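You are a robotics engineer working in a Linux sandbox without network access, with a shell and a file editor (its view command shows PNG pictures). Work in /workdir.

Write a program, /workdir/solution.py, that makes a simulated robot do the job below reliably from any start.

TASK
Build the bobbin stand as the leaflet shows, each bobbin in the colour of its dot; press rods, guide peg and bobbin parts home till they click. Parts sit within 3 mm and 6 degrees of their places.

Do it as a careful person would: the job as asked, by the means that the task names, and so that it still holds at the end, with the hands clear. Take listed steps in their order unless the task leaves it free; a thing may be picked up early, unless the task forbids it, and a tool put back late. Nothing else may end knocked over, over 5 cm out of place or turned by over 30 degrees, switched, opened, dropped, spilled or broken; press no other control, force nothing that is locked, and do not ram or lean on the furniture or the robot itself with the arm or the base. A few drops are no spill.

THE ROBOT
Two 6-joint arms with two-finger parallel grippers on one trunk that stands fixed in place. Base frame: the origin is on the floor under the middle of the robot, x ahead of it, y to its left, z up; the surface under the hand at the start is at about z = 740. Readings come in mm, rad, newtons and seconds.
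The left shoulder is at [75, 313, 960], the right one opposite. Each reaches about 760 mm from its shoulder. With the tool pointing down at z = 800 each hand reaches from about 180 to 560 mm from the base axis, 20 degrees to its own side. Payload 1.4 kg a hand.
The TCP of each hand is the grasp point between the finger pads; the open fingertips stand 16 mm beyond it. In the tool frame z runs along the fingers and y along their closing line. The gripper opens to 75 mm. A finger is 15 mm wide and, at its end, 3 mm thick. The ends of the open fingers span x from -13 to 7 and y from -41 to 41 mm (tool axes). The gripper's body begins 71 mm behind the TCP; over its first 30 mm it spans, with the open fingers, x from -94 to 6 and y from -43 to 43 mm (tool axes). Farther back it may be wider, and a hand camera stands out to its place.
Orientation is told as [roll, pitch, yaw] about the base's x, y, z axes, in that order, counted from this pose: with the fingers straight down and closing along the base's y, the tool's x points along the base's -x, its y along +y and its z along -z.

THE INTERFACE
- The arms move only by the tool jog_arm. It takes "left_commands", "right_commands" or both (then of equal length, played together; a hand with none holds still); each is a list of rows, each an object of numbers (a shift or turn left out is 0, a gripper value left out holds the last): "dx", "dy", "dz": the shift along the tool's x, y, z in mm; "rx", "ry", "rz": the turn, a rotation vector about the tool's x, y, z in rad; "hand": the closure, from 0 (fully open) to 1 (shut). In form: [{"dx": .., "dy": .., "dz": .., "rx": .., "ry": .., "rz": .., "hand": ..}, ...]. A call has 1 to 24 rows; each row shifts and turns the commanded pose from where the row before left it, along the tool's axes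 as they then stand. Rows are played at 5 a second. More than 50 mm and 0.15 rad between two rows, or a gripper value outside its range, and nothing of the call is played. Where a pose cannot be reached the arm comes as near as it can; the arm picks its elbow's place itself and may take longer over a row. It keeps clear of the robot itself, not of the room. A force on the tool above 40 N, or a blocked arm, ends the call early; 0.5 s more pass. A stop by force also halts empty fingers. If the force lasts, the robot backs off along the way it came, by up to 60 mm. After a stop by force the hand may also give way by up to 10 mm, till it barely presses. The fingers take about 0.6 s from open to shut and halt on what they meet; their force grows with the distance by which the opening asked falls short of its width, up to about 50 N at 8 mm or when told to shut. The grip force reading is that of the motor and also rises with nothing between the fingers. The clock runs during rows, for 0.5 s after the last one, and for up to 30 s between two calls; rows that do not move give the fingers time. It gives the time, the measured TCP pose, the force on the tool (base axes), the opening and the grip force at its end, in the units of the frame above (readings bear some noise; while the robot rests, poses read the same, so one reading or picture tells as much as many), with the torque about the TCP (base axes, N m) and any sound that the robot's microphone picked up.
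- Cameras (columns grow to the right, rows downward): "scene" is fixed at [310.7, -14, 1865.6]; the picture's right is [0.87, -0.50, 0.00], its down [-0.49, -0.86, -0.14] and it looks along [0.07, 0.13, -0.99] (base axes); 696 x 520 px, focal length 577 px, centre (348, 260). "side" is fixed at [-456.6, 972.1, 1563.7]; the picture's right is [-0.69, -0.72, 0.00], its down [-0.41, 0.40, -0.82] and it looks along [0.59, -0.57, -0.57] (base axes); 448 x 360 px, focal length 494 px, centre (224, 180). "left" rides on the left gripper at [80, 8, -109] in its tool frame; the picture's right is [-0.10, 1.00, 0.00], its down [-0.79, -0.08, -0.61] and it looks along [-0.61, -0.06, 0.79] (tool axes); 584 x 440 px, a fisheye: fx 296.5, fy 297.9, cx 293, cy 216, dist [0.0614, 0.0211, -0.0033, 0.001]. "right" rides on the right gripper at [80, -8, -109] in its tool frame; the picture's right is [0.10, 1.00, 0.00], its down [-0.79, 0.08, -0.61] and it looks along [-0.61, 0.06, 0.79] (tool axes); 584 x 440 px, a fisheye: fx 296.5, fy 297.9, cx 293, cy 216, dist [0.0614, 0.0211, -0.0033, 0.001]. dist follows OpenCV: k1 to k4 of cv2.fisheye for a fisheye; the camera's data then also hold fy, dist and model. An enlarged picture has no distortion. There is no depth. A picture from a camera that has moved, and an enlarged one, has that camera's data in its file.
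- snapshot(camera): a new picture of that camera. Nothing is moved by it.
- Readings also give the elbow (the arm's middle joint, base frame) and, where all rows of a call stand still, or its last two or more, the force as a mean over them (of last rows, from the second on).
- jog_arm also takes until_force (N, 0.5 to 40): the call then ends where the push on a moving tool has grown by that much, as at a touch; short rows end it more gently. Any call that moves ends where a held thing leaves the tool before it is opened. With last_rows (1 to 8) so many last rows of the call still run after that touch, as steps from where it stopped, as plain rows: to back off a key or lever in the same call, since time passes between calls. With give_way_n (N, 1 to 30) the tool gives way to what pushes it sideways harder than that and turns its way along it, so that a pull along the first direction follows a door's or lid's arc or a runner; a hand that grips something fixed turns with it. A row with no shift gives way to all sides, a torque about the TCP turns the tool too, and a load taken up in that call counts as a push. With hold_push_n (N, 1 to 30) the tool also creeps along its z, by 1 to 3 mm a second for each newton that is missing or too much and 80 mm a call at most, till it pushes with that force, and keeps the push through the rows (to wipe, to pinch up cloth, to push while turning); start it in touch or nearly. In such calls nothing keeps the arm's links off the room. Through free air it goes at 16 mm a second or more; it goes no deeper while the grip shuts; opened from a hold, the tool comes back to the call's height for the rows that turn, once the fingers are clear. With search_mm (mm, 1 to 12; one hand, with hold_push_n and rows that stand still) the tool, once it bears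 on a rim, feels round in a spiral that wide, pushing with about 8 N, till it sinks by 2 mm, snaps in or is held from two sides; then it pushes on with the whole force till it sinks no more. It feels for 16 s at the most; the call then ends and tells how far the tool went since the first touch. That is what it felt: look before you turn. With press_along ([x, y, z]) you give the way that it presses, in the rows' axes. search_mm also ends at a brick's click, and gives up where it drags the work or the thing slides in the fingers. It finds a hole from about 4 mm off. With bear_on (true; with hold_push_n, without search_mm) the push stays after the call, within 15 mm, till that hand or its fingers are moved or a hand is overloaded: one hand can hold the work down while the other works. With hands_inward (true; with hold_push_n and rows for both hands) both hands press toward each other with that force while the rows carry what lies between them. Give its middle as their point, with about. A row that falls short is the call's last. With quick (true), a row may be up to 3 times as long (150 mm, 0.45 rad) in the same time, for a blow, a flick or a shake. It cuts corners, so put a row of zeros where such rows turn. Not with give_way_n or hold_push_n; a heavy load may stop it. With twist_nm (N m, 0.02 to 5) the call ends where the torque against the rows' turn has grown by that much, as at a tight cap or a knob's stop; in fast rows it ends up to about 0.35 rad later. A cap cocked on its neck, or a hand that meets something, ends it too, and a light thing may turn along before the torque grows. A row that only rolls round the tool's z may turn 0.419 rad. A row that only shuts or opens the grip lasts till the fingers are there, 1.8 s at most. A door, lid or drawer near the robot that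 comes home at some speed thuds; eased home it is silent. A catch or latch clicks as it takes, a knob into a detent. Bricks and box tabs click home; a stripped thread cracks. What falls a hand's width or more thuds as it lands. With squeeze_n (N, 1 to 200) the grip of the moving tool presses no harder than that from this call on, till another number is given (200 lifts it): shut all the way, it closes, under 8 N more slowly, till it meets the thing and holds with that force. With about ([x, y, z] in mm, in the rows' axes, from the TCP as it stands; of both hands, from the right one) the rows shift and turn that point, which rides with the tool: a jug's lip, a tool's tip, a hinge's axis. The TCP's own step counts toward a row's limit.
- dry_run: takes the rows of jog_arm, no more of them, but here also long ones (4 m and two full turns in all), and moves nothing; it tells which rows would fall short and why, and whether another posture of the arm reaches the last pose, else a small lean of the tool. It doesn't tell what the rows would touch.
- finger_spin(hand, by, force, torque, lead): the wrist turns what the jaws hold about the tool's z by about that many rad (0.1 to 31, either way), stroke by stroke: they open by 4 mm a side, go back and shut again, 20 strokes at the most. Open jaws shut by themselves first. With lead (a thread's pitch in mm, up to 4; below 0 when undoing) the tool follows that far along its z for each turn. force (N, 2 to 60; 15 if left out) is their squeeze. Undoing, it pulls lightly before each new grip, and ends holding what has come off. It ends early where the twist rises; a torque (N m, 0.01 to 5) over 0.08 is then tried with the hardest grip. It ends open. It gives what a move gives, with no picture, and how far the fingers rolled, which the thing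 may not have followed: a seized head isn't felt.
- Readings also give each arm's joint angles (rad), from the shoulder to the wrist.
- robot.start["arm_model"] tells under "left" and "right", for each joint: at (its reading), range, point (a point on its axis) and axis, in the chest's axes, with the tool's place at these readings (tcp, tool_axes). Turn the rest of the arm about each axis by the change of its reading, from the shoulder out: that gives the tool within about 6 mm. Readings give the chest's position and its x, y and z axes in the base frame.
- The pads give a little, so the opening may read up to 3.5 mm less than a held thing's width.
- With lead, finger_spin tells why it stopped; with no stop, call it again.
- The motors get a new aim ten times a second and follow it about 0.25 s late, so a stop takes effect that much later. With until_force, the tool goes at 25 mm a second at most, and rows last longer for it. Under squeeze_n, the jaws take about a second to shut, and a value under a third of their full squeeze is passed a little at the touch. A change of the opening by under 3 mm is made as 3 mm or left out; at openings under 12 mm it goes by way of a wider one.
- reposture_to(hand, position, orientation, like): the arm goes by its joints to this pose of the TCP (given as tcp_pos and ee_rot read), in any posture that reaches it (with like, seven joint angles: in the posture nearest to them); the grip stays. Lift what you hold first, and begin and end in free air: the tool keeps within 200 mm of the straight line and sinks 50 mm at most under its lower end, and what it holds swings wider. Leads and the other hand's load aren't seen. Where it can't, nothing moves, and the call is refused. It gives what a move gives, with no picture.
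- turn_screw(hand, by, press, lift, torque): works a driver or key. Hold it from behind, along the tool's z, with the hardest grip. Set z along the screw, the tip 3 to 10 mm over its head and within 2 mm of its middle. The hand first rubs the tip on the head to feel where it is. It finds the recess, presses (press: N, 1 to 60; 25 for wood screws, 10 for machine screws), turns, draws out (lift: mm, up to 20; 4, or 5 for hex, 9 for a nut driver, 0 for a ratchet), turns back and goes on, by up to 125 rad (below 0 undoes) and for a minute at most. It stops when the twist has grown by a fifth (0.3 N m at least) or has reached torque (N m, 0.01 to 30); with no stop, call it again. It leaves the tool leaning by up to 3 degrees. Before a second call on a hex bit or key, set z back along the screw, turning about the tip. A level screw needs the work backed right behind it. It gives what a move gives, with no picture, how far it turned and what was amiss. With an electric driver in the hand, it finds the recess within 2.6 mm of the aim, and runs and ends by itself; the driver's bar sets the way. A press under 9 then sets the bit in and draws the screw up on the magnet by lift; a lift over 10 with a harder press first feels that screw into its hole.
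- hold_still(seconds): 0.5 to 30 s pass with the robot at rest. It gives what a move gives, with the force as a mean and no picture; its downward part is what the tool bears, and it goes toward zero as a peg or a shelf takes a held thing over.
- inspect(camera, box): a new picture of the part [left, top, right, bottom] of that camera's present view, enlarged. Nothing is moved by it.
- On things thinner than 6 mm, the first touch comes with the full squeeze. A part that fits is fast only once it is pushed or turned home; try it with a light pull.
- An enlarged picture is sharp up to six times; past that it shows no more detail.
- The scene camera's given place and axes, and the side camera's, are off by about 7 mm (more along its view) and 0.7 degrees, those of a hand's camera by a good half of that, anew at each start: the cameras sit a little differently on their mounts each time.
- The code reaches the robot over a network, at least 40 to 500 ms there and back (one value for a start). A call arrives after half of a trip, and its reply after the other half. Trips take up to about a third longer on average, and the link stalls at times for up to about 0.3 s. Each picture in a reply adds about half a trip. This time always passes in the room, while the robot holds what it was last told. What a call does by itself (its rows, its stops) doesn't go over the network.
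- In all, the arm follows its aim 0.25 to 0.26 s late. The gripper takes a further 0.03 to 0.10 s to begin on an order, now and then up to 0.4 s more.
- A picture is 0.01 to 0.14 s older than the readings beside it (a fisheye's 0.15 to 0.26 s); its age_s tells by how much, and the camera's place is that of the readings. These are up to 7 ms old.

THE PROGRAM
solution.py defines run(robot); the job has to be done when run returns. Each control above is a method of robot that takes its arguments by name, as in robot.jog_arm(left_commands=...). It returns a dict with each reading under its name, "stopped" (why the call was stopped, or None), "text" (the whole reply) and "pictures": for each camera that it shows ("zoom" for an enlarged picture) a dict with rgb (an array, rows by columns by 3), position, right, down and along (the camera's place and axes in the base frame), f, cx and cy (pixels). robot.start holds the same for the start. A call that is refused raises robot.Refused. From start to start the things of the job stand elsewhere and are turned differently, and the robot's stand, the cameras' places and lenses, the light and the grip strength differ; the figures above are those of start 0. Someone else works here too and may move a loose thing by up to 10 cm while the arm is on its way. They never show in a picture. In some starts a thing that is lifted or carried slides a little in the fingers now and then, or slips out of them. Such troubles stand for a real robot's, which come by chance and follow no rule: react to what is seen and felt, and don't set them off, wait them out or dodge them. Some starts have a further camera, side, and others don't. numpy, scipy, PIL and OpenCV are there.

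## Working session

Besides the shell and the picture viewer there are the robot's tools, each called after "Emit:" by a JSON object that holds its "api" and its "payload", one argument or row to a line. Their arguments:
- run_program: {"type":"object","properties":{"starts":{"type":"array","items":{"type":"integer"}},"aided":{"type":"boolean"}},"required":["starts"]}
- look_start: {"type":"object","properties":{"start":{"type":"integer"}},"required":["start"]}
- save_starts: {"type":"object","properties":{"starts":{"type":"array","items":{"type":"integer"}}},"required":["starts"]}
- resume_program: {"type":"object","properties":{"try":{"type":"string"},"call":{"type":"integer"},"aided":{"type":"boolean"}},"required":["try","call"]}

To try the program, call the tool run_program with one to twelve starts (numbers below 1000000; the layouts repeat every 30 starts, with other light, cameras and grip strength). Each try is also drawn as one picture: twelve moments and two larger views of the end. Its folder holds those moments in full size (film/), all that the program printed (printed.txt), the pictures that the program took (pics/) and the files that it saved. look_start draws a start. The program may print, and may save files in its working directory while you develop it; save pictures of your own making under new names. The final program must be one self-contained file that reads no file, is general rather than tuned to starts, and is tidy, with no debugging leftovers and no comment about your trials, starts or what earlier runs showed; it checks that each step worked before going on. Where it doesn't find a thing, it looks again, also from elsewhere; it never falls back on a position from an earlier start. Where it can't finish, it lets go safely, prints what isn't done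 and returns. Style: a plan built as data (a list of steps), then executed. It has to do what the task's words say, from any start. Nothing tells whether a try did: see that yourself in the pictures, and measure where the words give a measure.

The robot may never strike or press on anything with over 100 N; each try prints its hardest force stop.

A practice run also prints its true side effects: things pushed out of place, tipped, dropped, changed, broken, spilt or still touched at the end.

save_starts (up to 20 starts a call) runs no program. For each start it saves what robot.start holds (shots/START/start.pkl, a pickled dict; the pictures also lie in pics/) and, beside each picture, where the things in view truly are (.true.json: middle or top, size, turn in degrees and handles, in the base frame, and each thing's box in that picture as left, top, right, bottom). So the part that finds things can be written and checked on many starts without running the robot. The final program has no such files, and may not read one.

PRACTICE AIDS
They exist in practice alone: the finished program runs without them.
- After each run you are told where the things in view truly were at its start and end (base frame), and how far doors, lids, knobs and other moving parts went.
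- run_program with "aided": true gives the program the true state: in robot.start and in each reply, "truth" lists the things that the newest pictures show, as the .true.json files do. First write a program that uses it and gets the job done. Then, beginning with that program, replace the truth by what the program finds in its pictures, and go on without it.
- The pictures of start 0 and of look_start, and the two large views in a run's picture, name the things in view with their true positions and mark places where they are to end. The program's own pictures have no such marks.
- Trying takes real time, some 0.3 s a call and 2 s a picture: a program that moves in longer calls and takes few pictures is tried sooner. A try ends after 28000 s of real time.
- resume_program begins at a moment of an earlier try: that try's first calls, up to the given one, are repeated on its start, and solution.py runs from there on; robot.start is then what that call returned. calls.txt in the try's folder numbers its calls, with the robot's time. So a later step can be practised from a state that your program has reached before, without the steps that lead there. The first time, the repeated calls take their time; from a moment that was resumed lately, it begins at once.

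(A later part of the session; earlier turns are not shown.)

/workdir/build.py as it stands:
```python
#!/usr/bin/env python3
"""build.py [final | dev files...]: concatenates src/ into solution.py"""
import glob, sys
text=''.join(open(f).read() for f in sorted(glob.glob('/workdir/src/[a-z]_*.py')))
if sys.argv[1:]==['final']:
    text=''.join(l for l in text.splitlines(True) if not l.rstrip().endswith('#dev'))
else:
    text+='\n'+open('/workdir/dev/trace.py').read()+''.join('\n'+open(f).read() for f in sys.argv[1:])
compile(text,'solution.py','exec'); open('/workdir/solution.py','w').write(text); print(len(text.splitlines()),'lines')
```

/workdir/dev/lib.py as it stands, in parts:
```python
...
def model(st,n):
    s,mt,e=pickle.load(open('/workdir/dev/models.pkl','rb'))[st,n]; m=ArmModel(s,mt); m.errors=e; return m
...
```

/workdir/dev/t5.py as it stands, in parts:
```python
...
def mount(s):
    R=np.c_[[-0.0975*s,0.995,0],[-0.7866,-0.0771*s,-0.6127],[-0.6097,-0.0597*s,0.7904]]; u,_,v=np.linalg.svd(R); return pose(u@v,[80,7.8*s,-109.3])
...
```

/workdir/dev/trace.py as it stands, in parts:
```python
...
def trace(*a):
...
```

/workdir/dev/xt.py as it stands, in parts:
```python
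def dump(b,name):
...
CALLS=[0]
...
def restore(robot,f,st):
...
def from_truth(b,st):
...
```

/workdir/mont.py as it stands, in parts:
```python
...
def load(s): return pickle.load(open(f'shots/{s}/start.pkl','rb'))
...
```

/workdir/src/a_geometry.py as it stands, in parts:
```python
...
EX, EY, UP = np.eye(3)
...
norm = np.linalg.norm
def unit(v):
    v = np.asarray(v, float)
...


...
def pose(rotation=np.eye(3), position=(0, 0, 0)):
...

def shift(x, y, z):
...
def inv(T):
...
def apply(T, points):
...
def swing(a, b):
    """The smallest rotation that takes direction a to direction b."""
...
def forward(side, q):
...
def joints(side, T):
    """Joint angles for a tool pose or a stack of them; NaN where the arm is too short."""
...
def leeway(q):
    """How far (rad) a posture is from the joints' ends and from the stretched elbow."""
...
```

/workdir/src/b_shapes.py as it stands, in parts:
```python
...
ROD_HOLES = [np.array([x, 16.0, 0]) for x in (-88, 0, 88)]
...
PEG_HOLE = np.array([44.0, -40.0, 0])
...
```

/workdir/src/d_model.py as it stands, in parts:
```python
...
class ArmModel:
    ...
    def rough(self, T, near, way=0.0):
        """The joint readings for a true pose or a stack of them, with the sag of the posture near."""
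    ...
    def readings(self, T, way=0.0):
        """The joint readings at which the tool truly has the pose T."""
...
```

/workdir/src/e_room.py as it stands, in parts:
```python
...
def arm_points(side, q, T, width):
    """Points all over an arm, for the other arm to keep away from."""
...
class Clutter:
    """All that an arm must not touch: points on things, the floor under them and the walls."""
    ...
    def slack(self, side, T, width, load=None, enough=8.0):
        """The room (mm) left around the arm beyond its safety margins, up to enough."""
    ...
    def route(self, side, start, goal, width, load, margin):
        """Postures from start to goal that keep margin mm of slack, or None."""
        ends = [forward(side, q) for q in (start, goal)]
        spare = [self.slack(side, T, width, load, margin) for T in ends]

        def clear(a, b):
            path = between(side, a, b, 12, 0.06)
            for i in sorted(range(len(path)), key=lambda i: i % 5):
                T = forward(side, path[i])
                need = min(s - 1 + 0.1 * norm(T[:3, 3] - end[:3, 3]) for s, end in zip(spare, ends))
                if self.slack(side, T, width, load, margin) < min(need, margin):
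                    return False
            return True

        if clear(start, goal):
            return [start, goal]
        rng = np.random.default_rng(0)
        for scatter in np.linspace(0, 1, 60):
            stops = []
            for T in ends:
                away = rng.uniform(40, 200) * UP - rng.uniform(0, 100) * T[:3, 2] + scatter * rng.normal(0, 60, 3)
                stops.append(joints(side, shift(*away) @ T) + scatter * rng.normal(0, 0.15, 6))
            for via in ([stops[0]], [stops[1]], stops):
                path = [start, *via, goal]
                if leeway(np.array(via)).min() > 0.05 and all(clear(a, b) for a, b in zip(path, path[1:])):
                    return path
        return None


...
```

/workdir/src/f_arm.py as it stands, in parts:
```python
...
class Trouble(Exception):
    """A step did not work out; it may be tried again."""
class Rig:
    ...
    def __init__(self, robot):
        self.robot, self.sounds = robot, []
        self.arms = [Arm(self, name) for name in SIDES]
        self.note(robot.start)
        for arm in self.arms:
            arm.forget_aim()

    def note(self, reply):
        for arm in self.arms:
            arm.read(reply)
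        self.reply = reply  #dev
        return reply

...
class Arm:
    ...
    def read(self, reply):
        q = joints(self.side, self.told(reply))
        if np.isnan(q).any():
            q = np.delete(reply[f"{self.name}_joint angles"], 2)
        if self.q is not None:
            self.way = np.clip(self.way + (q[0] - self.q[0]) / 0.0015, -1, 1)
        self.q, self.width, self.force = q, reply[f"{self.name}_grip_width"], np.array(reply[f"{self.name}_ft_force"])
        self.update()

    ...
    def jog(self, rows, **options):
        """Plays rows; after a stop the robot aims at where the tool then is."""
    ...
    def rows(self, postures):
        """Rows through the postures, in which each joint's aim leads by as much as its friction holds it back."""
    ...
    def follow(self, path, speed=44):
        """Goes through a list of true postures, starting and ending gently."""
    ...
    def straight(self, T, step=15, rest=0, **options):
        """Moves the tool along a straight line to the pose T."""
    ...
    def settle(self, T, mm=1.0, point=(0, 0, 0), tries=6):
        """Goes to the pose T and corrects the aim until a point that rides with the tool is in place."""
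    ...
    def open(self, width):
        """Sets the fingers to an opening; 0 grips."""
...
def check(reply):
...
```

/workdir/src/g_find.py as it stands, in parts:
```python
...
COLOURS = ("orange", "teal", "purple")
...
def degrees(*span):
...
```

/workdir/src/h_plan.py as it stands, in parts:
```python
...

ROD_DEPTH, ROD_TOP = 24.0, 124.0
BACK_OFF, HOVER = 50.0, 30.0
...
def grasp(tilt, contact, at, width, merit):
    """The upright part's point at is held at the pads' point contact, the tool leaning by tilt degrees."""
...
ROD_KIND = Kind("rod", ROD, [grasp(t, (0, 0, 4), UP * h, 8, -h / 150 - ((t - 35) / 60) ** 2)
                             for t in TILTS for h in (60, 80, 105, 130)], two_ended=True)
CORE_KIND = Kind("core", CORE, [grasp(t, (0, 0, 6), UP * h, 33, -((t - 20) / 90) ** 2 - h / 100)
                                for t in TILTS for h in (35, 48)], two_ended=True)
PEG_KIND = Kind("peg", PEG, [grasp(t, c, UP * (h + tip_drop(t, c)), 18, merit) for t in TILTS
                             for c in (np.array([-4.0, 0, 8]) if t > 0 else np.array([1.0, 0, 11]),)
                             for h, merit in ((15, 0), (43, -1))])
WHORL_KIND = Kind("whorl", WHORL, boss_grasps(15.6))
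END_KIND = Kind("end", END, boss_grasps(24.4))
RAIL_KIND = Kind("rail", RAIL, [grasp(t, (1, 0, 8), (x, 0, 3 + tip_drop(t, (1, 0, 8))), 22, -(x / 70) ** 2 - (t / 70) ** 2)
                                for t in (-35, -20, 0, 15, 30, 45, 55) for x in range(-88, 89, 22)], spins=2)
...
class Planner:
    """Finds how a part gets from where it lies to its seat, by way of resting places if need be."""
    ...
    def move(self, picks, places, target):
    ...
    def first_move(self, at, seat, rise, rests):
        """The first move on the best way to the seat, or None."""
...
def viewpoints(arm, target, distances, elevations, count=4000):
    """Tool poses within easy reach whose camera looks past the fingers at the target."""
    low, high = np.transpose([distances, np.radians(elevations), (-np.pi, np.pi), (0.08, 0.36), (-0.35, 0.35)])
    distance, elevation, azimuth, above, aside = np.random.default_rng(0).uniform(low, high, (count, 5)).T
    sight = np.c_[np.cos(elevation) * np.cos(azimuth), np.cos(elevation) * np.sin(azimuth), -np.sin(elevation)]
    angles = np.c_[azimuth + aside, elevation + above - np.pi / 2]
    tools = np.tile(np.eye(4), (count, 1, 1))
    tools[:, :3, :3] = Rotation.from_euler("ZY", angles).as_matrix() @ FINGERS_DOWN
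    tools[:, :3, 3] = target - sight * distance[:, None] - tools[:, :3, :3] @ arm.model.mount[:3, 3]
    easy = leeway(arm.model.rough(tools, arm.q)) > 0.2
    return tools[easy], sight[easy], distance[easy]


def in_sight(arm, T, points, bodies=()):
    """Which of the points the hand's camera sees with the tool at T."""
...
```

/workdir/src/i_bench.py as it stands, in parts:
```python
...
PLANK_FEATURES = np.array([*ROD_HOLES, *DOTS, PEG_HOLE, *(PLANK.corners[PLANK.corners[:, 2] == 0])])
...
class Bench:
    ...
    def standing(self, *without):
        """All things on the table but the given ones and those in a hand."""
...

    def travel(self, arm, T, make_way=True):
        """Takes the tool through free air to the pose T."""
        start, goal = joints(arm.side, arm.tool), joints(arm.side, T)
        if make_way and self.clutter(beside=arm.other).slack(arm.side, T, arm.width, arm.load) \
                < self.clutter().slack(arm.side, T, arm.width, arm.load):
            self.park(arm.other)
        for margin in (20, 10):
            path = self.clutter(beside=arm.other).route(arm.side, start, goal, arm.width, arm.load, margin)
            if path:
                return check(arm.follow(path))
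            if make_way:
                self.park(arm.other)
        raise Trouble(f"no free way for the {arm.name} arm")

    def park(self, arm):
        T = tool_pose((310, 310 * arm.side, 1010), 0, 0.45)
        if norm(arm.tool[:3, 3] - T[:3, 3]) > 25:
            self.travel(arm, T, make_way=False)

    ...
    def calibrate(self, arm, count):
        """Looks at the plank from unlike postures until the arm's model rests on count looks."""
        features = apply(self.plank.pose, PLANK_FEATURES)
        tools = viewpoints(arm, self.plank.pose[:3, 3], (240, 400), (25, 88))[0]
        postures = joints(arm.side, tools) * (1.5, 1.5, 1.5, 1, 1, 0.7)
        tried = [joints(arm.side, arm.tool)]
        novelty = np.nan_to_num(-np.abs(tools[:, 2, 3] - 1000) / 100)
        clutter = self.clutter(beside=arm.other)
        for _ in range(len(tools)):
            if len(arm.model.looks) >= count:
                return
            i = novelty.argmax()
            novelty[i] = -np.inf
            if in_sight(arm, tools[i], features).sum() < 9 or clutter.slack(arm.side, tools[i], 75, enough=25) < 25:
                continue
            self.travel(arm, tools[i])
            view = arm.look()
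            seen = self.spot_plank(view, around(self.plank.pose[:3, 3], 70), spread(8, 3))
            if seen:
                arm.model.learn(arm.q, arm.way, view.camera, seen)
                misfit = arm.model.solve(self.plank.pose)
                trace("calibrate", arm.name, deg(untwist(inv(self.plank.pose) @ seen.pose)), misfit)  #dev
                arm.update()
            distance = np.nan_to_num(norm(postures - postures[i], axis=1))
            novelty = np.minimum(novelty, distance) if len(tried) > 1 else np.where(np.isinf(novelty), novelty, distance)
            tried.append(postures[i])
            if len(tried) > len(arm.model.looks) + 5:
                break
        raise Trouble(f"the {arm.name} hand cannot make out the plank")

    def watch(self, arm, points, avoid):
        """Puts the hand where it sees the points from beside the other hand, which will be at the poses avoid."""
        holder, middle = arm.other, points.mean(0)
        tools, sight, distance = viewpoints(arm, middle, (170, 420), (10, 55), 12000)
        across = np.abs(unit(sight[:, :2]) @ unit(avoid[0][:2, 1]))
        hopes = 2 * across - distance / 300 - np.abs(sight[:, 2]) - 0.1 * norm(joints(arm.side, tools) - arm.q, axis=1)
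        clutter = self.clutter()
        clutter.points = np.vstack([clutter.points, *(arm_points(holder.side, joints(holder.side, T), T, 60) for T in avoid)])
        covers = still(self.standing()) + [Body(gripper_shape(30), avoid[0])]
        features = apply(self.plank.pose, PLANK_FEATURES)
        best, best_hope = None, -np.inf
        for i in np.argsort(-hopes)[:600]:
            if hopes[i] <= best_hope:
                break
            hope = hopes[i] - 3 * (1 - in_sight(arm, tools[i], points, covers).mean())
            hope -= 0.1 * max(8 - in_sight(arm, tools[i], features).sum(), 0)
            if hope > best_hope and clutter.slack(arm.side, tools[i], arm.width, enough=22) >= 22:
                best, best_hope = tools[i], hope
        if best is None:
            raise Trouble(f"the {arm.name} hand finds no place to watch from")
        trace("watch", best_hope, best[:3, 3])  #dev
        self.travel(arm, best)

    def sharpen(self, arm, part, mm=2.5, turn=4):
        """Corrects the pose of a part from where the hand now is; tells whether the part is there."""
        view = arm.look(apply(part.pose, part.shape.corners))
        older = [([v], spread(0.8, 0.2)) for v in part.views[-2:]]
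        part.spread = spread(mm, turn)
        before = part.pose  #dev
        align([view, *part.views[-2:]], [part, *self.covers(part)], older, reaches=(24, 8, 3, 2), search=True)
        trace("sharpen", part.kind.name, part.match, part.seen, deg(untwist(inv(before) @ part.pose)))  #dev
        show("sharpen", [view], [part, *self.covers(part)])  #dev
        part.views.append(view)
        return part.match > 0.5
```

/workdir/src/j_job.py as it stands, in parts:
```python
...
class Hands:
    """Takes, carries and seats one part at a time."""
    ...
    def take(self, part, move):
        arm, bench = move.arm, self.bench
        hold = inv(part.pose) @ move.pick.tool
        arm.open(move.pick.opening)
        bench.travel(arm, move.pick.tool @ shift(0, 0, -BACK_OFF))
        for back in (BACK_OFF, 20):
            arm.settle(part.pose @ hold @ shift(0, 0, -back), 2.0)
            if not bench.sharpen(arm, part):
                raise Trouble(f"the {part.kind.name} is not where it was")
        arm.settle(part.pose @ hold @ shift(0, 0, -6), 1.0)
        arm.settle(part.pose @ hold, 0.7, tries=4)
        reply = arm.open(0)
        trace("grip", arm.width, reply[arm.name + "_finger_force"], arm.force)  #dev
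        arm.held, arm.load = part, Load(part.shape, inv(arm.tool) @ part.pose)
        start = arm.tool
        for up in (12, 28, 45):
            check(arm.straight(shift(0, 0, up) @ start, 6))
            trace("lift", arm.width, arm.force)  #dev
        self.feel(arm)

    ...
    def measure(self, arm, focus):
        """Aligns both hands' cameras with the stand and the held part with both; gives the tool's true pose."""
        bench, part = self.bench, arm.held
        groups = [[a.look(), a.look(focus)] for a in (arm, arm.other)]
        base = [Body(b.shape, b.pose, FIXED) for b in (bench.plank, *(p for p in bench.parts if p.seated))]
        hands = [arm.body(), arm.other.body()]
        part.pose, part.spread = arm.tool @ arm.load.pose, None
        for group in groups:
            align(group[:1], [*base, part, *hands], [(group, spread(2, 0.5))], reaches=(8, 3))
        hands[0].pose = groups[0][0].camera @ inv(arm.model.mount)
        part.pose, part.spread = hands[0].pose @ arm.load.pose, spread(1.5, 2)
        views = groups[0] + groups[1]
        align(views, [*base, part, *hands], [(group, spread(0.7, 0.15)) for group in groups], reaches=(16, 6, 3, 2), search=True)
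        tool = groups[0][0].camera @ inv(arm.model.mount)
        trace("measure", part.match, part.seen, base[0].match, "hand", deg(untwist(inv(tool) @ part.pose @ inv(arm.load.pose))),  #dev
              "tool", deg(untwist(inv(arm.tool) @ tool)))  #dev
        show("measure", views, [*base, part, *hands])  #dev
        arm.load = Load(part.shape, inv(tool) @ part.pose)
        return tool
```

```bash
cd /workdir
python3 - <<'E'
p='/workdir/src/h_plan.py'; s=open(p).read()
s=s.replace("ROD_DEPTH, ROD_TOP = 24.0, 124.0","ROD_TOP = 130.0")
open(p,'w').write(s)
p='/workdir/src/f_arm.py'; s=open(p).read()
s=s.replace("self.robot, self.sounds = robot, []","self.robot, self.clicks = robot, 0")
s=s.replace('''        self.reply = reply  #dev
''','''        self.clicks += any(word in str(reply.get("heard")) for word in ("snap", "click"))
        self.reply = reply  #dev
        if reply.get("heard") or reply.get("stopped"): trace("!!", reply["time"], reply.get("heard"), reply["stopped"])  #dev
''')
s=s.replace('''self.q, self.width, self.force = q, reply[f"{self.name}_grip_width"], np.array(reply[f"{self.name}_ft_force"])''','''self.q, self.width = q, reply[f"{self.name}_grip_width"]
        self.force = np.array(reply.get(f"{self.name}_mean force", reply[f"{self.name}_ft_force"]))''')
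open(p,'w').write(s)
p='/workdir/src/i_bench.py'; s=open(p).read()
a=s.index('    def watch(self'); b=s.index('    def sharpen')
s=s[:a]+'''    def watch(self, arm, points, avoid):
        """Puts the hand where it sees the points from beside the other hand, which will pass the poses avoid."""
        holder, middle = arm.other, points.mean(0)
        tools = np.r_[[arm.tool], viewpoints(arm, middle, (170, 420), (10, 55), 12000)]
        sight = middle - apply_each(tools, arm.model.mount[:3, 3])
        hopes = 2 * np.abs(unit(sight[:, :2]) @ unit(holder.tool[:2, 1])) - norm(sight, axis=1) / 300 - np.abs(unit(sight)[:, 2])
        hopes[0] += 0.4
        clutter = self.clutter(beside=holder)
        clutter.points = np.vstack([clutter.points, *(arm_points(holder.side, joints(holder.side, T), T, 60) for T in avoid)])
        covers, features = self.covers(), apply(self.plank.pose, PLANK_FEATURES)
        covers.pop(self.arms.index(arm))
        good = []
        for i in np.argsort(-np.nan_to_num(hopes, nan=-9)):
            if len(good) >= 12:
                break
            if clutter.slack(arm.side, tools[i], arm.width, enough=20) >= 20:
                hidden = 1 - in_sight(arm, tools[i], points, covers).mean()
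                good.append((hopes[i] - 3 * hidden - 0.1 * max(8 - in_sight(arm, tools[i], features).sum(), 0), i))
        for hope, i in sorted(good, reverse=True)[:4]:
            trace("watch", hope, i, tools[i][:3, 3])  #dev
            path = i and self.way_to(arm, tools[i], 14)
            if path:
                check(arm.follow(path))
            if path or i == 0:
                return

'''+s[b:]
a=s.index('    def travel(self'); b=s.index('    def park')
s=s[:a]+'''    def way_to(self, arm, T, margin):
        ends = joints(arm.side, np.array([arm.tool, T]))
        return self.clutter(beside=arm.other).route(arm.side, *ends, arm.width, arm.load, margin)

    def make_room(self, arm, *tools):
        """Parks the other arm if it is near one of the tool's poses."""
        other = self.clutter(*self.standing(), beside=arm.other)
        other.walls, other.floor = (-np.inf, np.inf), 0
        alone = Clutter(np.zeros((0, 3)), other.walls, 0)
        if any(other.slack(arm.side, T, 75, arm.load, 14) < alone.slack(arm.side, T, 75, arm.load, 14) for T in tools):
            self.park(arm.other)

    def travel(self, arm, T, make_way=True):
        """Takes the tool through free air to the pose T."""
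        if make_way:
            self.make_room(arm, T)
        for margin in (20, 10):
            path = self.way_to(arm, T, margin)
            if path:
                return check(arm.follow(path))
            if make_way:
                self.park(arm.other)
        raise Trouble(f"no free way for the {arm.name} arm")

'''+s[b:]
s=s.replace("tools = viewpoints(arm, self.plank.pose[:3, 3], (240, 400), (25, 88))[0]","tools = viewpoints(arm, self.plank.pose[:3, 3], (240, 400), (25, 88))")
open(p,'w').write(s)
p='/workdir/src/h_plan.py'; s=open(p).read()
s=s.replace('''    easy = leeway(arm.model.rough(tools, arm.q)) > 0.2
    return tools[easy], sight[easy], distance[easy]''','''    return tools[leeway(arm.model.rough(tools, arm.q)) > 0.2]''')
open(p,'w').write(s)
p='/workdir/src/i_bench.py'; s=open(p).read()
s=s.replace("apply_each(tools, arm.model.mount[:3, 3])","(tools @ arm.model.mount)[:, :3, 3]")
open(p,'w').write(s)
p='/workdir/src/j_job.py'; s=open(p).read()
s=s.replace('''        arm.settle(part.pose @ hold @ shift(0, 0, -6), 1.0)
        arm.settle(part.pose @ hold, 0.7, tries=4)''','''        arm.settle(part.pose @ hold @ shift(0, 0, -7), 1.5)
        arm.settle(part.pose @ hold, 1.0, tries=4)''')
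s=s.replace('''        bench.travel(arm, move.pick.tool @''','''        bench.make_room(arm, move.pick.tool, shift(0, 0, 45) @ move.pick.tool)
        bench.travel(arm, move.pick.tool @''')
s=s.replace('''        return tool
''','''        return arm.tool @ inv(tool)

    def put(self, step, move):
        arm, bench = move.arm, self.bench
        part, seat = arm.held, bench.plank.pose @ shift(*step.seat)
        heights = [gate - step.seat[2] for gate in step.gates]
        planned = move.place.tool @ move.grasp.pose
        tools = [shift(0, 0, up) @ planned @ inv(arm.load.pose) for up in np.linspace(heights[0] + HOVER, 0, 4)]
        tools.append(tools[-1] @ shift(0, 0, -BACK_OFF))
        bench.make_room(arm, *tools)
        bench.travel(arm, tools[0])
        mouth = seat[:3, 3] + heights[0] * UP
        sides = np.array([12 * s * arm.tool[:3, 0] * (1, 1, 0) for s in (-1, 1)])
        bench.watch(arm.other, (mouth + np.outer([2, 12, HOVER - 2], UP) + sides[:, None]).reshape(-1, 3), tools[1:])
        guide = Guide(self, arm, step, planned)
        for height in heights:
            guide.thread(height)
        guide.press()
        self.release(arm, move.place.opening)
        part.seated, part.pose = True, guide.goal(0)

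    def release(self, arm, opening):
        arm.open(opening)
        arm.held = arm.load = None
        check(arm.straight(arm.tool @ shift(0, 0, -BACK_OFF), 10))


class Guide:
    """Leads a held part down onto its seat. Heights count from the seat."""

    def __init__(self, hands, arm, step, planned):
        self.hands, self.arm, self.part, self.step, self.planned = hands, arm, arm.held, step, planned
        self.flipped = planned[2, 2] < 0
        self.foot = UP * self.part.kind.height * self.flipped
        self.seat = apply(planned, self.foot)
        self.bias = np.eye(4)

    def goal(self, height):
        turn = self.planned[:3, :3]
        if len(self.part.kind.turns) > 4:
            turn = swing(self.part.pose[:3, 2], self.planned[:3, 2]) @ self.part.pose[:3, :3]
        return pose(turn, self.seat + height * UP - turn @ self.foot)

    def tool(self, height):
        return self.bias @ self.goal(height) @ inv(self.arm.load.pose)

    def offset(self):
        """Where the part's foot is from the seat, by the arm's readings."""
        return apply(inv(self.bias) @ self.arm.tool @ self.arm.load.pose, self.foot) - self.seat

    def look(self, height):
        corners = apply(inv(self.bias) @ self.arm.tool @ self.arm.load.pose, self.part.shape.corners)
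        self.bias = self.hands.measure(self.arm, np.r_[corners, [self.seat + (height - 20) * UP]])
        trace("  offset", self.offset(), np.degrees(self.part.pose[:2, 2]))  #dev

    def thread(self, height):
        """Brings the foot past a rim at this height."""
        arm = self.arm
        for attempt in range(5):
            if self.offset()[2] > height + 12:
                if self.offset()[2] < height + HOVER + 10:
                    self.look(height)
                check(arm.straight(self.tool(height + 6), 12, until_force=12))
            self.look(height)
            arm.settle(self.tool(height + 2.5), 1.0, apply(arm.load.pose, self.foot))
            for depth in (1, 3, 5):
                check(arm.straight(self.tool(height - depth), 1.5))
                trace("  enter", depth, self.offset(), arm.force)  #dev
            if self.offset()[2] < height - 2.5:
                return
            check(arm.straight(self.tool(height + 5), 4))
        raise Trouble(f"the {self.part.kind.name} does not go in")

    def press(self):
        arm, rig = self.arm, self.arm.rig
        clicks = rig.clicks
        if self.offset()[2] > 20:
            check(arm.straight(self.tool(12), 8, until_force=12))
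            self.look(0)
        check(arm.straight(self.tool(0), 3, rest=2))
        push = np.zeros(3)
        for force in (6, 11, 16, 21, 26, 30, 33):
            trace("  press", self.offset(), arm.force, rig.clicks - clicks)  #dev
            LOG.append((arm.side, joints(arm.side, arm.aim), arm.q, arm.force, rig.reply[arm.name + "_wrist_torque"]))  #dev
            if rig.clicks > clicks or force > self.step.force:
                break
            push += (arm.force - force * UP) * (0.5, 0.5, 1.0)
            check(arm.straight(shift(*push) @ self.tool(0), 3, rest=2))
        self.look(0)
        arm.trim = np.zeros(6)
        arm.jog(arm.rows(np.linspace(arm.wish, arm.q, 4)[1:]))
        trace("  eased", self.offset(), arm.force)  #dev
''')
s=s.replace('''FIXED =''','''Step = namedtuple("Step", "kind colour seat gates force")
PLAN = [Step(PEG_KIND, None, PEG_HOLE - 12 * UP, [0], 33)]
PLAN += [Step(ROD_KIND, None, hole - 18 * UP, [0], 33) for hole in ROD_HOLES]
PLAN += [Step(kind, colour, hole + height * UP, gates, 33)
         for kind, height, gates in ((WHORL_KIND, 0, [ROD_TOP]), (CORE_KIND, 18, [ROD_TOP, 28]), (END_KIND, 78, [ROD_TOP, 88]))
         for colour, hole in zip(COLOURS, ROD_HOLES)]
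PLAN += [Step(RAIL_KIND, None, ROD_HOLES[1] + 118 * UP, [ROD_TOP], 11)]
FIXED =''')
open(p,'w').write(s)
E
echo 'LOG=[]' >> dev/trace.py
cat > dev/x4.py <<'E'
def do(b,H,i):
    step=PLAN[i]; trace('=== step',i,step.kind.name,step.colour,b.rig.reply['time']); seat=b.plank.pose@shift(*step.seat); t=time.process_time()
    part=max((p for p in b.parts if p.kind is step.kind and not p.seated and step.colour in(None,p.colour)),key=lambda p:p.pose[1,3])
    m=Planner(b.arms,b.clutter(part),step.kind).first_move(part.pose,seat,step.gates[0]-step.seat[2]+HOVER,[])
    if not m: print(i,'no plan'); return
    tl=lambda T: round(np.degrees(np.arctan2(-T[2,0],-T[2,2])))
    trace('plan',m.arm.name,m.score,tl(m.pick.tool),tl(m.place.tool),m.grasp.pose[:3,3],time.process_time()-t)
    c=b.rig.clicks; H.take(part,m); H.put(step,m); print(i,step.kind.name,m.arm.name,tl(m.pick.tool),tl(m.place.tool),'clicks',b.rig.clicks-c,'t',b.rig.reply['time'],end=' '); dump(b,f's{i}'); pickle.dump(LOG,open('log.pkl','wb'))
def run(robot):
    b=restore(robot,'/workdir/runs/008_start0/cal.pkl',0); CALLS[0]=41; from_truth(b,0); H=Hands(b)
    for i in (1,2,3,4,7,10): do(b,H,i)
E
./build.py dev/xt.py dev/x4.py
```

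```text
1460 lines
```

Emit:
{"api": "resume_program", "payload": {
  "try": "008_start0",
  "call": 41
}}

```text
start 0: the program crashed; ended at 210 s after 110 calls; force stops 0; side effects: kate rod is still touched; picture: runs/013_start0/film.png
truly, at the start (base frame, mm): bobbin stand plank middle [374.0, 146.0, 755.0], turned -52.0 degrees; orange bobbin whorl middle [218.0, 581.0, 760.0], turned -97.0 degrees; teal bobbin whorl middle [452.0, 365.0, 760.0], turned 131.0 degrees; purple bobbin whorl middle [293.0, 523.0, 760.0], turned 179.0 degrees; beech top rail middle [327.0, -198.0, 756.0], turned -79.0 degrees; white guide peg middle [246.0, -190.0, 755.0], turned -118.0 degrees; steel bobbin rod middle [452.0, -105.0, 820.0], turned -93.0 degrees; orange bobbin core middle [209.0, -136.0, 763.0], turned -130.0 degrees; orange bobbin end middle [374.0, 483.0, 761.0], turned -168.0 degrees; steel bobbin rod middle [450.0, -155.0, 820.0], turned -93.0 degrees; teal bobbin core middle [395.0, -145.0, 763.0], turned -146.0 degrees; teal bobbin end middle [417.0, 582.0, 761.0], turned -177.0 degrees; steel bobbin rod middle [447.0, -205.0, 820.0], turned -93.0 degrees; purple bobbin core middle [235.0, -80.0, 763.0], turned -91.0 degrees; purple bobbin end middle [343.0, 375.0, 761.0], turned -180.0 degrees; bobbin end tray middle [348.0, 483.0, 748.0], turned -97.0 degrees
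truly, at the end (base frame, mm): bobbin stand plank middle [374.0, 146.0, 755.0], turned -52.0 degrees; orange bobbin whorl middle [218.0, 581.0, 760.0], turned -97.0 degrees; teal bobbin whorl middle [452.0, 365.0, 760.0], turned 131.0 degrees; purple bobbin whorl middle [293.0, 523.0, 760.0], turned 179.0 degrees; beech top rail middle [327.0, -198.0, 756.0], turned -79.0 degrees; white guide peg middle [246.0, -190.0, 755.0], turned -118.0 degrees; steel bobbin rod middle [332.0, 225.0, 826.0], turned -41.0 degrees; orange bobbin core middle [209.0, -136.0, 763.0], turned -130.0 degrees; orange bobbin end middle [374.0, 483.0, 761.0], turned -168.0 degrees; steel bobbin rod middle [386.0, 156.0, 826.0], turned -21.0 degrees; teal bobbin core middle [395.0, -145.0, 763.0], turned -146.0 degrees; teal bobbin end middle [417.0, 582.0, 761.0], turned -177.0 degrees; steel bobbin rod middle [445.0, -206.0, 862.0], turned -93.0 degrees; purple bobbin core middle [234.0, -80.0, 763.0], turned -91.0 degrees; purple bobbin end middle [343.0, 375.0, 761.0], turned -180.0 degrees; bobbin core tray middle [328.0, -178.0, 755.0], turned -93.0 degrees
ks 1 t 193.7 DUMP s2 call 138
  r = _umath_linalg.det(a, signature=signature)
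Traceback (most recent call last):
  File "solution.py", line 1460, in run
    for i in (1,2,3,4,7,10): do(b,H,i)
                             ~~^^^^^^^
  File "solution.py", line 1457, in do
    c=b.rig.clicks; H.take(part,m); H.put(step,m); print(i,step.kind.name,m.arm.name,tl(m.pick.tool),tl(m.place.tool),'clicks',b.rig.clicks-c,'t',b.rig.reply['time'],end=' '); dump(b,f's{i}'); pickle.dump(LOG,open('log.pkl','wb'))
                                    ~~~~~^^^^^^^^
  File "solution.py", line 1301, in put
    bench.travel(arm, tools[0])
    ~~~~~~~~~~~~^^^^^^^^^^^^^^^
  File "solution.py", line 1102, in travel
    path = self.way_to(arm, T, margin)
  File "solution.py", line 1087, in way_to
    return self.clutter(beside=arm.other).route(arm.side, *ends, arm.width, arm.load, margin)
           ~~~~~~~~~~~~~~~~~~~~~~~~~~~~~~~~~~~~^^^^^^^^^^^^^^^^^^^^^^^^^^^^^^^^^^^^^^^^^^^^^^
  File "solution.py", line 613, in route
    if clear(start, goal):
       ~~~~~^^^^^^^^^^^^^
  File "solution.py", line 605, in clear
    path = between(side, a, b, 12, 0.06)
  File "solution.py", line 631, in between
    steps = np.array([untwist(inv(A) @ B) for A, B in zip(tools, tools[1:])])
                      ~~~~~~~^^^^^^^^^^^^
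  File "solution.py", line 51, in untwist
    return np.r_[T[:3, 3], Rotation.from_matrix(T[:3, :3]).as_rotvec()]
                           ~~~~~~~~~~~~~~~~~~~~^^^^^^^^^^^
  File "scipy/spatial/transform/_rotation.pyx", line 1159, in scipy.spatial.transform._rotation.Rotation.from_matrix
numpy.linalg.LinAlgError: SVD did not converge
```

```bash
cd /workdir/runs/013_start0 && head -3 printed.txt; grep -v -e '^settle' -e '   pic' trace.txt | cut -c1-170; grep -c settle trace.txt
```

```text
1 rod left 35 35 clicks 1 t 134.8 DUMP s1 call 85
2 rod left 35 35 clicks 1 t 193.7 DUMP s2 call 138
numpy/linalg/_linalg.py:2431: RuntimeWarning: invalid value encountered in det
=== step 1 rod None 85.2
plan left -0.59 35 35 [45.89  0.   69.53] 2.76
sharpen rod 0.94 110 [-0.79 -1.79 -0.21  0.08  0.    0.  ]
sharpen rod 0.97 188 [-0.56 -0.36  0.22 -0.24  0.33  0.  ]
grip 7.0 49.7 [ 0.11 -0.24  0.74]
lift 7.0 [ 0.6 -0.9 -1.4]
lift 7.0 [ 0.1  0.  -1.1]
lift 7.0 [ 1.2 -1.2 -1.3]
feel 0.95 74 [-0.07  0.22 -0.36 -0.12 -0.2   0.03]
watch 0.85 680 [335.52 119.44 846.84]
measure 0.94 194 0.95 hand [-0.52 -0.05  0.77 -0.02  0.22  0.01] tool [-0.71 -0.16  0.99 -0.17 -0.03 -0.12]
  offset [-1.59  0.79 45.  ] [ 0.39 -0.48]
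measure 0.98 205 0.96 hand [ 0.15  0.04 -0.53  0.03 -0.06  0.03] tool [-1.03 -0.69  1.15 -0.1  -0.09 -0.01]
  offset [-3.17  1.55 21.93] [ 0.32 -0.27]
  enter 1 [-0.75  0.19 15.94] [ 0.1 -0.5  0.6]
  enter 3 [-0.34  0.45 14.19] [ 0.8 -0.4 -0.2]
  enter 5 [-0.64  0.61 12.51] [-0.2  0.2 -0.8]
  press [ 0.34 -0.32  2.03] [-1.06  0.83  3.39] 0
!! 129.7 snap None
  press [-0.1  -0.27  0.84] [-3.33  0.19  5.64] 1
measure 0.97 146 0.97 hand [-0.22 -0.03 -0.03  0.01  0.    0.04] tool [-1.01 -0.36  1.12 -0.12  0.   -0.03]
  offset [-0.14  0.02  1.01] [ 0.08 -0.07]
  eased [-0.41  0.46  1.42] [-0.9 -0.3  0.5]
=== step 2 rod None 134.8
plan left -0.53 35 35 [45.89  0.   69.53] 2.22
sharpen rod 0.91 110 [-0.53 -2.65 -0.33  0.1  -0.06  0.  ]
sharpen rod 0.97 191 [-0.77 -0.44 -0.19 -0.21  0.34  0.  ]
grip 7.0 50.1 [-0.75  1.    0.45]
lift 7.0 [-0.3 -0.1 -1.3]
lift 7.0 [ 1.8 -1.8 -1. ]
lift 7.0 [-0.8 -1.1 -0.6]
feel 0.99 78 [-0.39 -0.32 -0.21  0.07 -0.07  0.01]
watch 1.02 763 [390.03  50.36 846.84]
measure 0.9 196 0.96 hand [-0.39 -0.06  0.88  0.05  0.16  0.08] tool [ 0.12 -1.43  1.17 -0.08 -0.06 -0.  ]
  offset [-0.75 -1.21 45.18] [ 0.73 -0.13]
measure 0.92 209 0.97 hand [-0.02  0.03 -0.09  0.03  0.04  0.04] tool [-0.32 -1.35  0.97 -0.07 -0.15  0.04]
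  offset [-1.17  0.58 23.42] [ 0.35 -0.11]
  enter 1 [-0.35 -0.35 17.2 ] [ 0.5  0.7 -1.4]
  enter 3 [-0.06 -0.54 15.31] [-0.4  1.1 -0.7]
  enter 5 [ 0.11 -0.95 12.75] [-0.3 -0.3 -0.4]
  press [ 0.49 -0.24  1.43] [-0.73  0.4   1.91] 0
  press [ 0.54 -0.43  1.03] [-1.83  0.48  3.95] 0
!! 188.7 snap None
  press [ 0.93 -0.01 -0.66] [-2.46  1.05  6.96] 1
measure 0.97 149 0.96 hand [ 0.1   0.01 -0.14  0.03  0.47  0.01] tool [-0.95 -1.12  0.35  0.01 -0.08  0.09]
  offset [ 0.08 -0.19  0.26] [ 0.04 -0.07]
  eased [-0.06 -0.06  1.71] [ 1.1 -0.6 -0.6]
=== step 3 rod None 193.7
plan right -0.54 35 35 [45.89  0.   69.53] 2.06
sharpen rod 0.91 107 [ 1.94 -1.21 -0.66 -0.85 -0.58  0.  ]
sharpen rod 0.96 188 [ 0.1  -0.81  0.16 -0.76 -0.29  0.  ]
grip 7.0 50.1 [-0.54 -0.32  0.1 ]
lift 7.0 [ 0.9 -0.1  0.1]
lift 7.0 [-0.8  1.2 -1. ]
lift 7.0 [ 0.5  0.3 -0.9]
feel 0.97 65 [-0.22 -0.32 -0.47  0.05 -1.17  0.  ]
34
```

```bash
cd /workdir && python3 - <<'E'
p='/workdir/src/j_job.py'; s=open(p).read()
s=s.replace("        hold = inv(part.pose) @ move.pick.tool\n","        part.pose, hold = move.pick.tool @ move.grasp.pose, inv(move.grasp.pose)\n")
open(p,'w').write(s)
p='/workdir/src/e_room.py'; s=open(p).read()
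s=s.replace('''        ends = [forward(side, q) for q in (start, goal)]
''','''        if np.isnan([start, goal]).any():
            return None
        ends = [forward(side, q) for q in (start, goal)]
''')
open(p,'w').write(s)
p='/workdir/dev/x4.py'; s=open(p).read()
s=s[:s.index('def run')]
open(p,'w').write(s)
E
cat > dev/x5.py <<'E'
def run(robot):
    b=restore(robot,'/workdir/runs/013_start0/s2.pkl',0); H=Hands(b)
    for i in (3,4,7,10): do(b,H,i)
E
./build.py dev/xt.py dev/x4.py dev/x5.py
```

```text
1463 lines
```

Emit:
{"api": "resume_program", "payload": {
  "try": "013_start0",
  "call": 97
}}

```text
start 0: the program crashed; ended at 239 s after 98 calls; force stops 0; side effects: rod tray tipped; kate core orange on the floor; kate rod is still touched; kate rod is still touched; picture: runs/014_start0/film.png
truly, at the start (base frame, mm): bobbin stand plank middle [374.0, 146.0, 755.0], turned -52.0 degrees; orange bobbin whorl middle [218.0, 581.0, 760.0], turned -97.0 degrees; teal bobbin whorl middle [452.0, 365.0, 760.0], turned 131.0 degrees; purple bobbin whorl middle [293.0, 523.0, 760.0], turned 179.0 degrees; beech top rail middle [327.0, -198.0, 756.0], turned -79.0 degrees; white guide peg middle [246.0, -190.0, 755.0], turned -118.0 degrees; steel bobbin rod middle [452.0, -105.0, 820.0], turned -93.0 degrees; orange bobbin core middle [209.0, -136.0, 763.0], turned -130.0 degrees; orange bobbin end middle [374.0, 483.0, 761.0], turned -168.0 degrees; steel bobbin rod middle [450.0, -155.0, 820.0], turned -93.0 degrees; teal bobbin core middle [395.0, -145.0, 763.0], turned -146.0 degrees; teal bobbin end middle [417.0, 582.0, 761.0], turned -177.0 degrees; steel bobbin rod middle [447.0, -205.0, 820.0], turned -93.0 degrees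; purple bobbin core middle [235.0, -80.0, 763.0], turned -91.0 degrees; purple bobbin end middle [343.0, 375.0, 761.0], turned -180.0 degrees; bobbin end tray middle [348.0, 483.0, 748.0], turned -97.0 degrees
truly, at the end (base frame, mm): bobbin stand plank middle [374.0, 148.0, 755.0], turned -52.0 degrees; orange bobbin whorl middle [218.0, 581.0, 760.0], turned -97.0 degrees; teal bobbin whorl middle [452.0, 365.0, 760.0], turned 131.0 degrees; purple bobbin whorl middle [293.0, 523.0, 760.0], turned 179.0 degrees; beech top rail middle [403.0, -45.0, 839.0], turned -13.0 degrees; white guide peg middle [167.0, 184.0, 749.0], turned 116.0 degrees; steel bobbin rod middle [332.0, 227.0, 826.0], turned -41.0 degrees; orange bobbin end middle [374.0, 483.0, 761.0], turned -168.0 degrees; steel bobbin rod middle [437.0, 39.0, 862.0], turned -36.0 degrees; teal bobbin core middle [430.0, -3.0, 801.0], turned 13.0 degrees; teal bobbin end middle [417.0, 582.0, 761.0], turned -177.0 degrees; steel bobbin rod middle [448.0, 96.0, 852.0], turned -64.0 degrees; purple bobbin core middle [-65.0, 171.0, 62.0], turned 117.0 degrees; purple bobbin end middle [343.0, 375.0, 761.0], turned -180.0 degrees; bobbin core tray middle [366.0, -79.0, 863.0], turned -63.0 degrees; bobbin stand leaflet middle [697.0, 113.0, 873.0], turned -81.0 degrees
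Traceback (most recent call last):
  File "solution.py", line 1463, in run
    for i in (3,4,7,10): do(b,H,i)
                         ~~^^^^^^^
  File "solution.py", line 1459, in do
    c=b.rig.clicks; H.take(part,m); H.put(step,m); print(i,step.kind.name,m.arm.name,tl(m.pick.tool),tl(m.place.tool),'clicks',b.rig.clicks-c,'t',b.rig.reply['time'],end=' '); dump(b,f's{i}'); pickle.dump(LOG,open('log.pkl','wb'))
                                    ~~~~~^^^^^^^^
  File "solution.py", line 1309, in put
    guide.thread(height)
    ~~~~~~~~~~~~^^^^^^^^
  File "solution.py", line 1364, in thread
    raise Trouble(f"the {self.part.kind.name} does not go in")
<run_path>.Trouble: the rod does not go in
```

Emit:
{"api": "resume_program", "payload": {
  "try": "013_start0",
  "call": 138
}}

```text
start 0: the program crashed; ended at 486 s after 288 calls; force stops 0; side effects: kate end orange is still touched; picture: runs/015_start0/film.png
truly, at the start (base frame, mm): bobbin stand plank middle [374.0, 146.0, 755.0], turned -52.0 degrees; orange bobbin whorl middle [218.0, 581.0, 760.0], turned -97.0 degrees; teal bobbin whorl middle [452.0, 365.0, 760.0], turned 131.0 degrees; purple bobbin whorl middle [293.0, 523.0, 760.0], turned 179.0 degrees; beech top rail middle [327.0, -198.0, 756.0], turned -79.0 degrees; white guide peg middle [246.0, -190.0, 755.0], turned -118.0 degrees; steel bobbin rod middle [452.0, -105.0, 820.0], turned -93.0 degrees; orange bobbin core middle [209.0, -136.0, 763.0], turned -130.0 degrees; orange bobbin end middle [374.0, 483.0, 761.0], turned -168.0 degrees; steel bobbin rod middle [450.0, -155.0, 820.0], turned -93.0 degrees; teal bobbin core middle [395.0, -145.0, 763.0], turned -146.0 degrees; teal bobbin end middle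 [417.0, 582.0, 761.0], turned -177.0 degrees; steel bobbin rod middle [447.0, -205.0, 820.0], turned -93.0 degrees; purple bobbin core middle [235.0, -80.0, 763.0], turned -91.0 degrees; purple bobbin end middle [343.0, 375.0, 761.0], turned -180.0 degrees; bobbin end tray middle [348.0, 483.0, 748.0], turned -97.0 degrees
truly, at the end (base frame, mm): bobbin stand plank middle [374.0, 146.0, 755.0], turned -52.0 degrees; orange bobbin whorl middle [333.0, 226.0, 784.0], turned 75.0 degrees; teal bobbin whorl middle [452.0, 365.0, 760.0], turned 131.0 degrees; purple bobbin whorl middle [293.0, 523.0, 760.0], turned 179.0 degrees; beech top rail middle [327.0, -198.0, 756.0], turned -79.0 degrees; white guide peg middle [246.0, -190.0, 755.0], turned -118.0 degrees; steel bobbin rod middle [333.0, 225.0, 826.0], turned -41.0 degrees; orange bobbin core middle [335.0, 228.0, 831.0], turned -77.0 degrees; orange bobbin end middle [333.0, 225.0, 881.0], turned 146.0 degrees; steel bobbin rod middle [387.0, 156.0, 826.0], turned -22.0 degrees; teal bobbin core middle [395.0, -145.0, 763.0], turned -146.0 degrees; teal bobbin end middle [417.0, 582.0, 761.0], turned -177.0 degrees; steel bobbin rod middle [441.0, 87.0, 826.0], turned -62.0 degrees; purple bobbin core middle [234.0, -80.0, 763.0], turned -91.0 degrees; purple bobbin end middle [343.0, 375.0, 761.0], turned -180.0 degrees; bobbin end tray middle [348.0, 483.0, 748.0], turned -97.0 degrees
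3 rod right 35 35 clicks 1 t 249.0 DUMP s3 call 185
4 whorl left -15 -15 clicks 0 t 315.1 DUMP s4 call 243
7 core right -28 62 clicks 0 t 397.4 DUMP s7 call 314
Traceback (most recent call last):
  File "solution.py", line 1463, in run
    for i in (3,4,7,10): do(b,H,i)
                         ~~^^^^^^^
  File "solution.py", line 1459, in do
    c=b.rig.clicks; H.take(part,m); H.put(step,m); print(i,step.kind.name,m.arm.name,tl(m.pick.tool),tl(m.place.tool),'clicks',b.rig.clicks-c,'t',b.rig.reply['time'],end=' '); dump(b,f's{i}'); pickle.dump(LOG,open('log.pkl','wb'))
                                    ~~~~~^^^^^^^^
  File "solution.py", line 1309, in put
    guide.thread(height)
    ~~~~~~~~~~~~^^^^^^^^
  File "solution.py", line 1364, in thread
    raise Trouble(f"the {self.part.kind.name} does not go in")
<run_path>.Trouble: the end does not go in
```

```bash
cd /workdir/runs/015_start0 && sed -n '/step 4/,$p' trace.txt | grep -v -e '^settle' -e '^lift' | sed 's/ tool.*//' | awk '/pic/{printf " #%s",$2;next}{printf "\n%s",$0}' | cut -c1-130 | head -110
```

```text
=== step 4 whorl orange 249.0
plan left -0.54 -15 -15 [-5.   0.  35.4] 1.9
sharpen whorl 0.94 461 [-0.15 -2.73  0.72 -0.26  0.26 -0.  ] #7
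sharpen whorl 0.92 846 [-0.15 -1.15 -0.17 -0.09 -0.   -0.  ] #8
grip 13.6 50.3 [0.09 0.49 0.87]
feel 0.92 379 [ 0.17  0.25 -0.56 -0.25  0.34  0.01] #9
watch 0.11 1178 [ 414.51  158.18 1007.69]
measure 0.8 817 0.99 hand [-0.03 -0.01  0.05  0.09  0.02  0.15] #10
  offset [  1.14   0.93 161.6 ] [-0.05 -0.03]
measure 0.8 816 0.99 hand [-0.01 -0.01  0.05 -0.01  0.01  0.13] #11
  offset [  1.12   0.91 161.66] [-0.04 -0.05]
  enter 1 [ -0.6    0.15 127.67] [-1.  -0.1 -0.4]
  enter 3 [ -0.61   0.55 126.37] [ 1.2 -0.6  0.9]
  enter 5 [ -0.26   0.18 124.62] [ 0.2 -0.1  0.2]
measure 0.82 536 0.99 hand [-0.02  0.06  0.02  0.19 -0.    0.08] #12
  offset [0.62 0.68 9.96] [ 0.23 -0.36]
  press [0.2  0.45 0.04] [-0.82 -0.34  2.53] 0
  press [ 0.18  0.46 -0.27] [-2.   -0.74  4.9 ] 0
  press [ 0.72  1.33 -0.64] [-2.3  -1.19  9.66] 0
  press [ 1.02  1.77 -1.42] [-4.9  -2.27 14.92] 0
  press [ 0.97  1.81 -1.91] [-5.8  -2.97 18.46] 0
  press [ 1.18  2.15 -2.6 ] [-7.88 -4.58 25.11] 0
  press [ 1.59  2.33 -2.99] [-7.87 -4.94 27.31] 0
measure 0.67 498 0.84 hand [ 1.43  0.13 -0.19  0.68 -6.57  0.27] #13
  offset [ 1.19  0.87 -0.78] [-1.11 -0.88]
  eased [1.9  0.21 3.88] [-1.5 -1.5  4.6]
=== step 7 core orange 315.1
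plan right -0.99 -28 62 [30.9   0.   22.43] 1.92
sharpen core 0.59 249 [-0.64 -0.59 -2.29  0.39  0.56  0.  ] #14
sharpen core 0.65 492 [ 1.94  0.45 -0.34  0.1  -0.27 -0.  ] #15
grip 31.3 49.7 [-0.39 -0.05 -0.06]
feel 0.65 184 [-0.58  1.3  -0.49 -0.59 -1.74 -0.18] #16
watch 0.95 0 [ 307.63  306.98 1010.56]
measure 0.78 348 0.96 hand [-0.5   0.03  0.25 -0.04  1.68 -0.02] #17
  offset [ -0.74  -3.4  141.56] [1.6 1.6]
measure 0.74 403 0.99 hand [-0.02  0.01 -0.13 -0.02 -0.05  0.01] #18
  offset [ -0.82  -1.81 117.79] [0.88 0.11]
  enter 1 [ -0.22   0.24 111.37] [ 0.1 -0.2 -0.2]
  enter 3 [  0.11   0.82 110.26] [-0.2  0.1 -0.9]
  enter 5 [ -0.14   0.78 107.96] [-0.4  0.4  0.2]
measure 0.73 381 0.75 hand [ 0.02 -0.09 -0.14  0.23 -0.02  0.01] #19
  offset [-0.96  0.   15.83] [-0.01  0.11]
  enter 1 [0.05 0.59 9.91] [ 0.  -0.5  0.2]
  enter 3 [0.17 0.52 8.11] [-0.4 -1.3  0.4]
  enter 5 [0.62 1.55 7.91] [-0.5 -1.4  0.6]
measure 0.78 379 0.73 hand [ 0.05  0.03 -0.05  0.13 -0.06  0.07] #20
  offset [-0.63  0.34 12.86] [ 0.11 -0.07]
  enter 1 [0.82 0.19 9.36] [-0.8 -0.6  0.1]
  enter 3 [ 1.35 -0.36  7.97] [-0.1  0.   0.6]
  enter 5 [0.84 0.84 7.05] [-0.3 -0.7  0.8]
  press [1.19 1.42 7.05] [-1.28 -3.09  3.01] 0
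  press [1.05 1.4  6.77] [-2.07 -4.29  4.94] 0
  press [0.81 1.54 6.49] [-2.8  -5.78  6.48] 0
  press [0.75 1.21 6.03] [-4.45 -8.56  9.73] 0
  press [0.96 1.97 5.44] [-5.02 -8.81 10.42] 0
  press [3.56 6.   4.35] [ -5.62 -10.55  12.78] 0
  press [4.85 9.64 3.23] [ -8.12 -15.56  15.16] 0
measure 0.34 337 0.31 hand [ 0.72  1.1   0.56  0.36  0.71 -1.13] #21
  offset [ 6.96 12.22  4.05] [ -7.66 -11.56]
  eased [ 8.16 13.4   9.53] [-1.  -2.4  1.9]
=== step 10 end orange 397.4
plan left -0.05 15 15 [ 7.07  0.   35.65] 0.46
sharpen end 0.81 533 [-0.83 -1.9   0.83 -0.23  0.05 -0.  ] #22
sharpen end 0.81 1055 [-0.2  -0.43 -0.16  0.02 -0.02 -0.  ] #23
grip 21.4 50.1 [-0.04 -0.34  0.44]
feel 0.79 437 [-0.17 -0.12 -0.43 -0.49  0.03  0.15] #24
watch 0.19 1014 [286.99 116.44 999.66]
measure 0.84 909 0.99 hand [-0.02  0.01  0.03  0.01 -0.11  0.02] #25
  offset [-3.27 -0.12 80.75] [ 0.24 -0.56]
measure 0.84 1008 0.97 hand [ 0.02  0.03 -0.09  0.01  0.03 -0.  ] #26
  offset [-4.03 -0.   55.1 ] [ 0.47 -0.69]
  enter 1 [ 0.49  0.23 51.73] [0.8 0.  0.6]
  enter 3 [-0.39  0.23 49.26] [0.1 0.3 0.6]
  enter 5 [-0.35 -0.22 46.99] [ 0.4  0.1 -0.5]
measure 0.82 933 0.95 hand [-0.01  0.    0.01  0.02  0.01 -0.05] #27
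  offset [-0.25  0.59 46.68] [0.02 0.04]
measure 0.82 928 0.96 hand [ 0.02  0.01 -0.04  0.02  0.03 -0.08] #28
  offset [ 0.41 -0.12 18.64] [-0.13  0.15]
  enter 1 [ 0.55 -0.08 17.76] [-2.2  0.5 13.4]
  enter 3 [ 0.57 -0.08 17.56] [-2.5  1.2 14.4]
  enter 5 [ 0.63 -0.08 17.37] [-4.2  0.9 17.3]
measure 0.82 931 0.92 hand [-0.07 -0.02  0.12  0.01  0.17 -0.04] #29
  offset [ 0.37 -0.31 18.44] [-0.95  0.35]
  enter 1 [ 0.38 -0.09 17.75] [-2.7  1.3 13.9]
  enter 3 [ 0.31 -0.46 17.64] [-2.7  1.8 13.5]
  enter 5 [ 0.34 -0.49 17.54] [-2.9  1.1 16.2]
measure 0.84 929 0.94 hand [-0.01  0.01 -0.02  0.02  0.14 -0.06] #30
  offset [ 0.32 -0.3  18.45] [-0.74  0.32]
  enter 1 [ 0.52 -0.05 18.18] [-3.6  1.  11.3]
  enter 3 [ 0.62 -0.04 18.04] [-2.9  1.1 16.2]
  enter 5 [ 0.46 -0.03 17.67] [-3.6  1.  17.1]
measure 0.83 928 0.96 hand [ 0.01  0.03 -0.13 -0.02  0.13 -0.04] #31
  offset [ 0.4  -0.3  18.42] [-1.04  0.41]
  enter 1 [ 0.45 -0.6  18.05] [-2.7  0.9 11.8]
  enter 3 [ 0.61 -0.33 17.76] [-2.8  0.8 15.5]
  enter 5 [ 0.64 -0.33 17.76] [-3.   0.5 14.9]
measure 0.61 920 0.93 hand [-0.01 -0.   -0.02  0.    0.16 -0.01] #32
  offset [ 0.32 -0.29 18.43] [-0.74  0.38]
  enter 1 [ 0.23 -0.17 17.7 ] [-2.6  0.1 10.4]
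  enter 3 [ 0.4  -0.08 17.58] [-2.8  1.4 14.4]
  enter 5 [ 0.41 -0.04 17.45] [-4.6  1.4 16. ]
```

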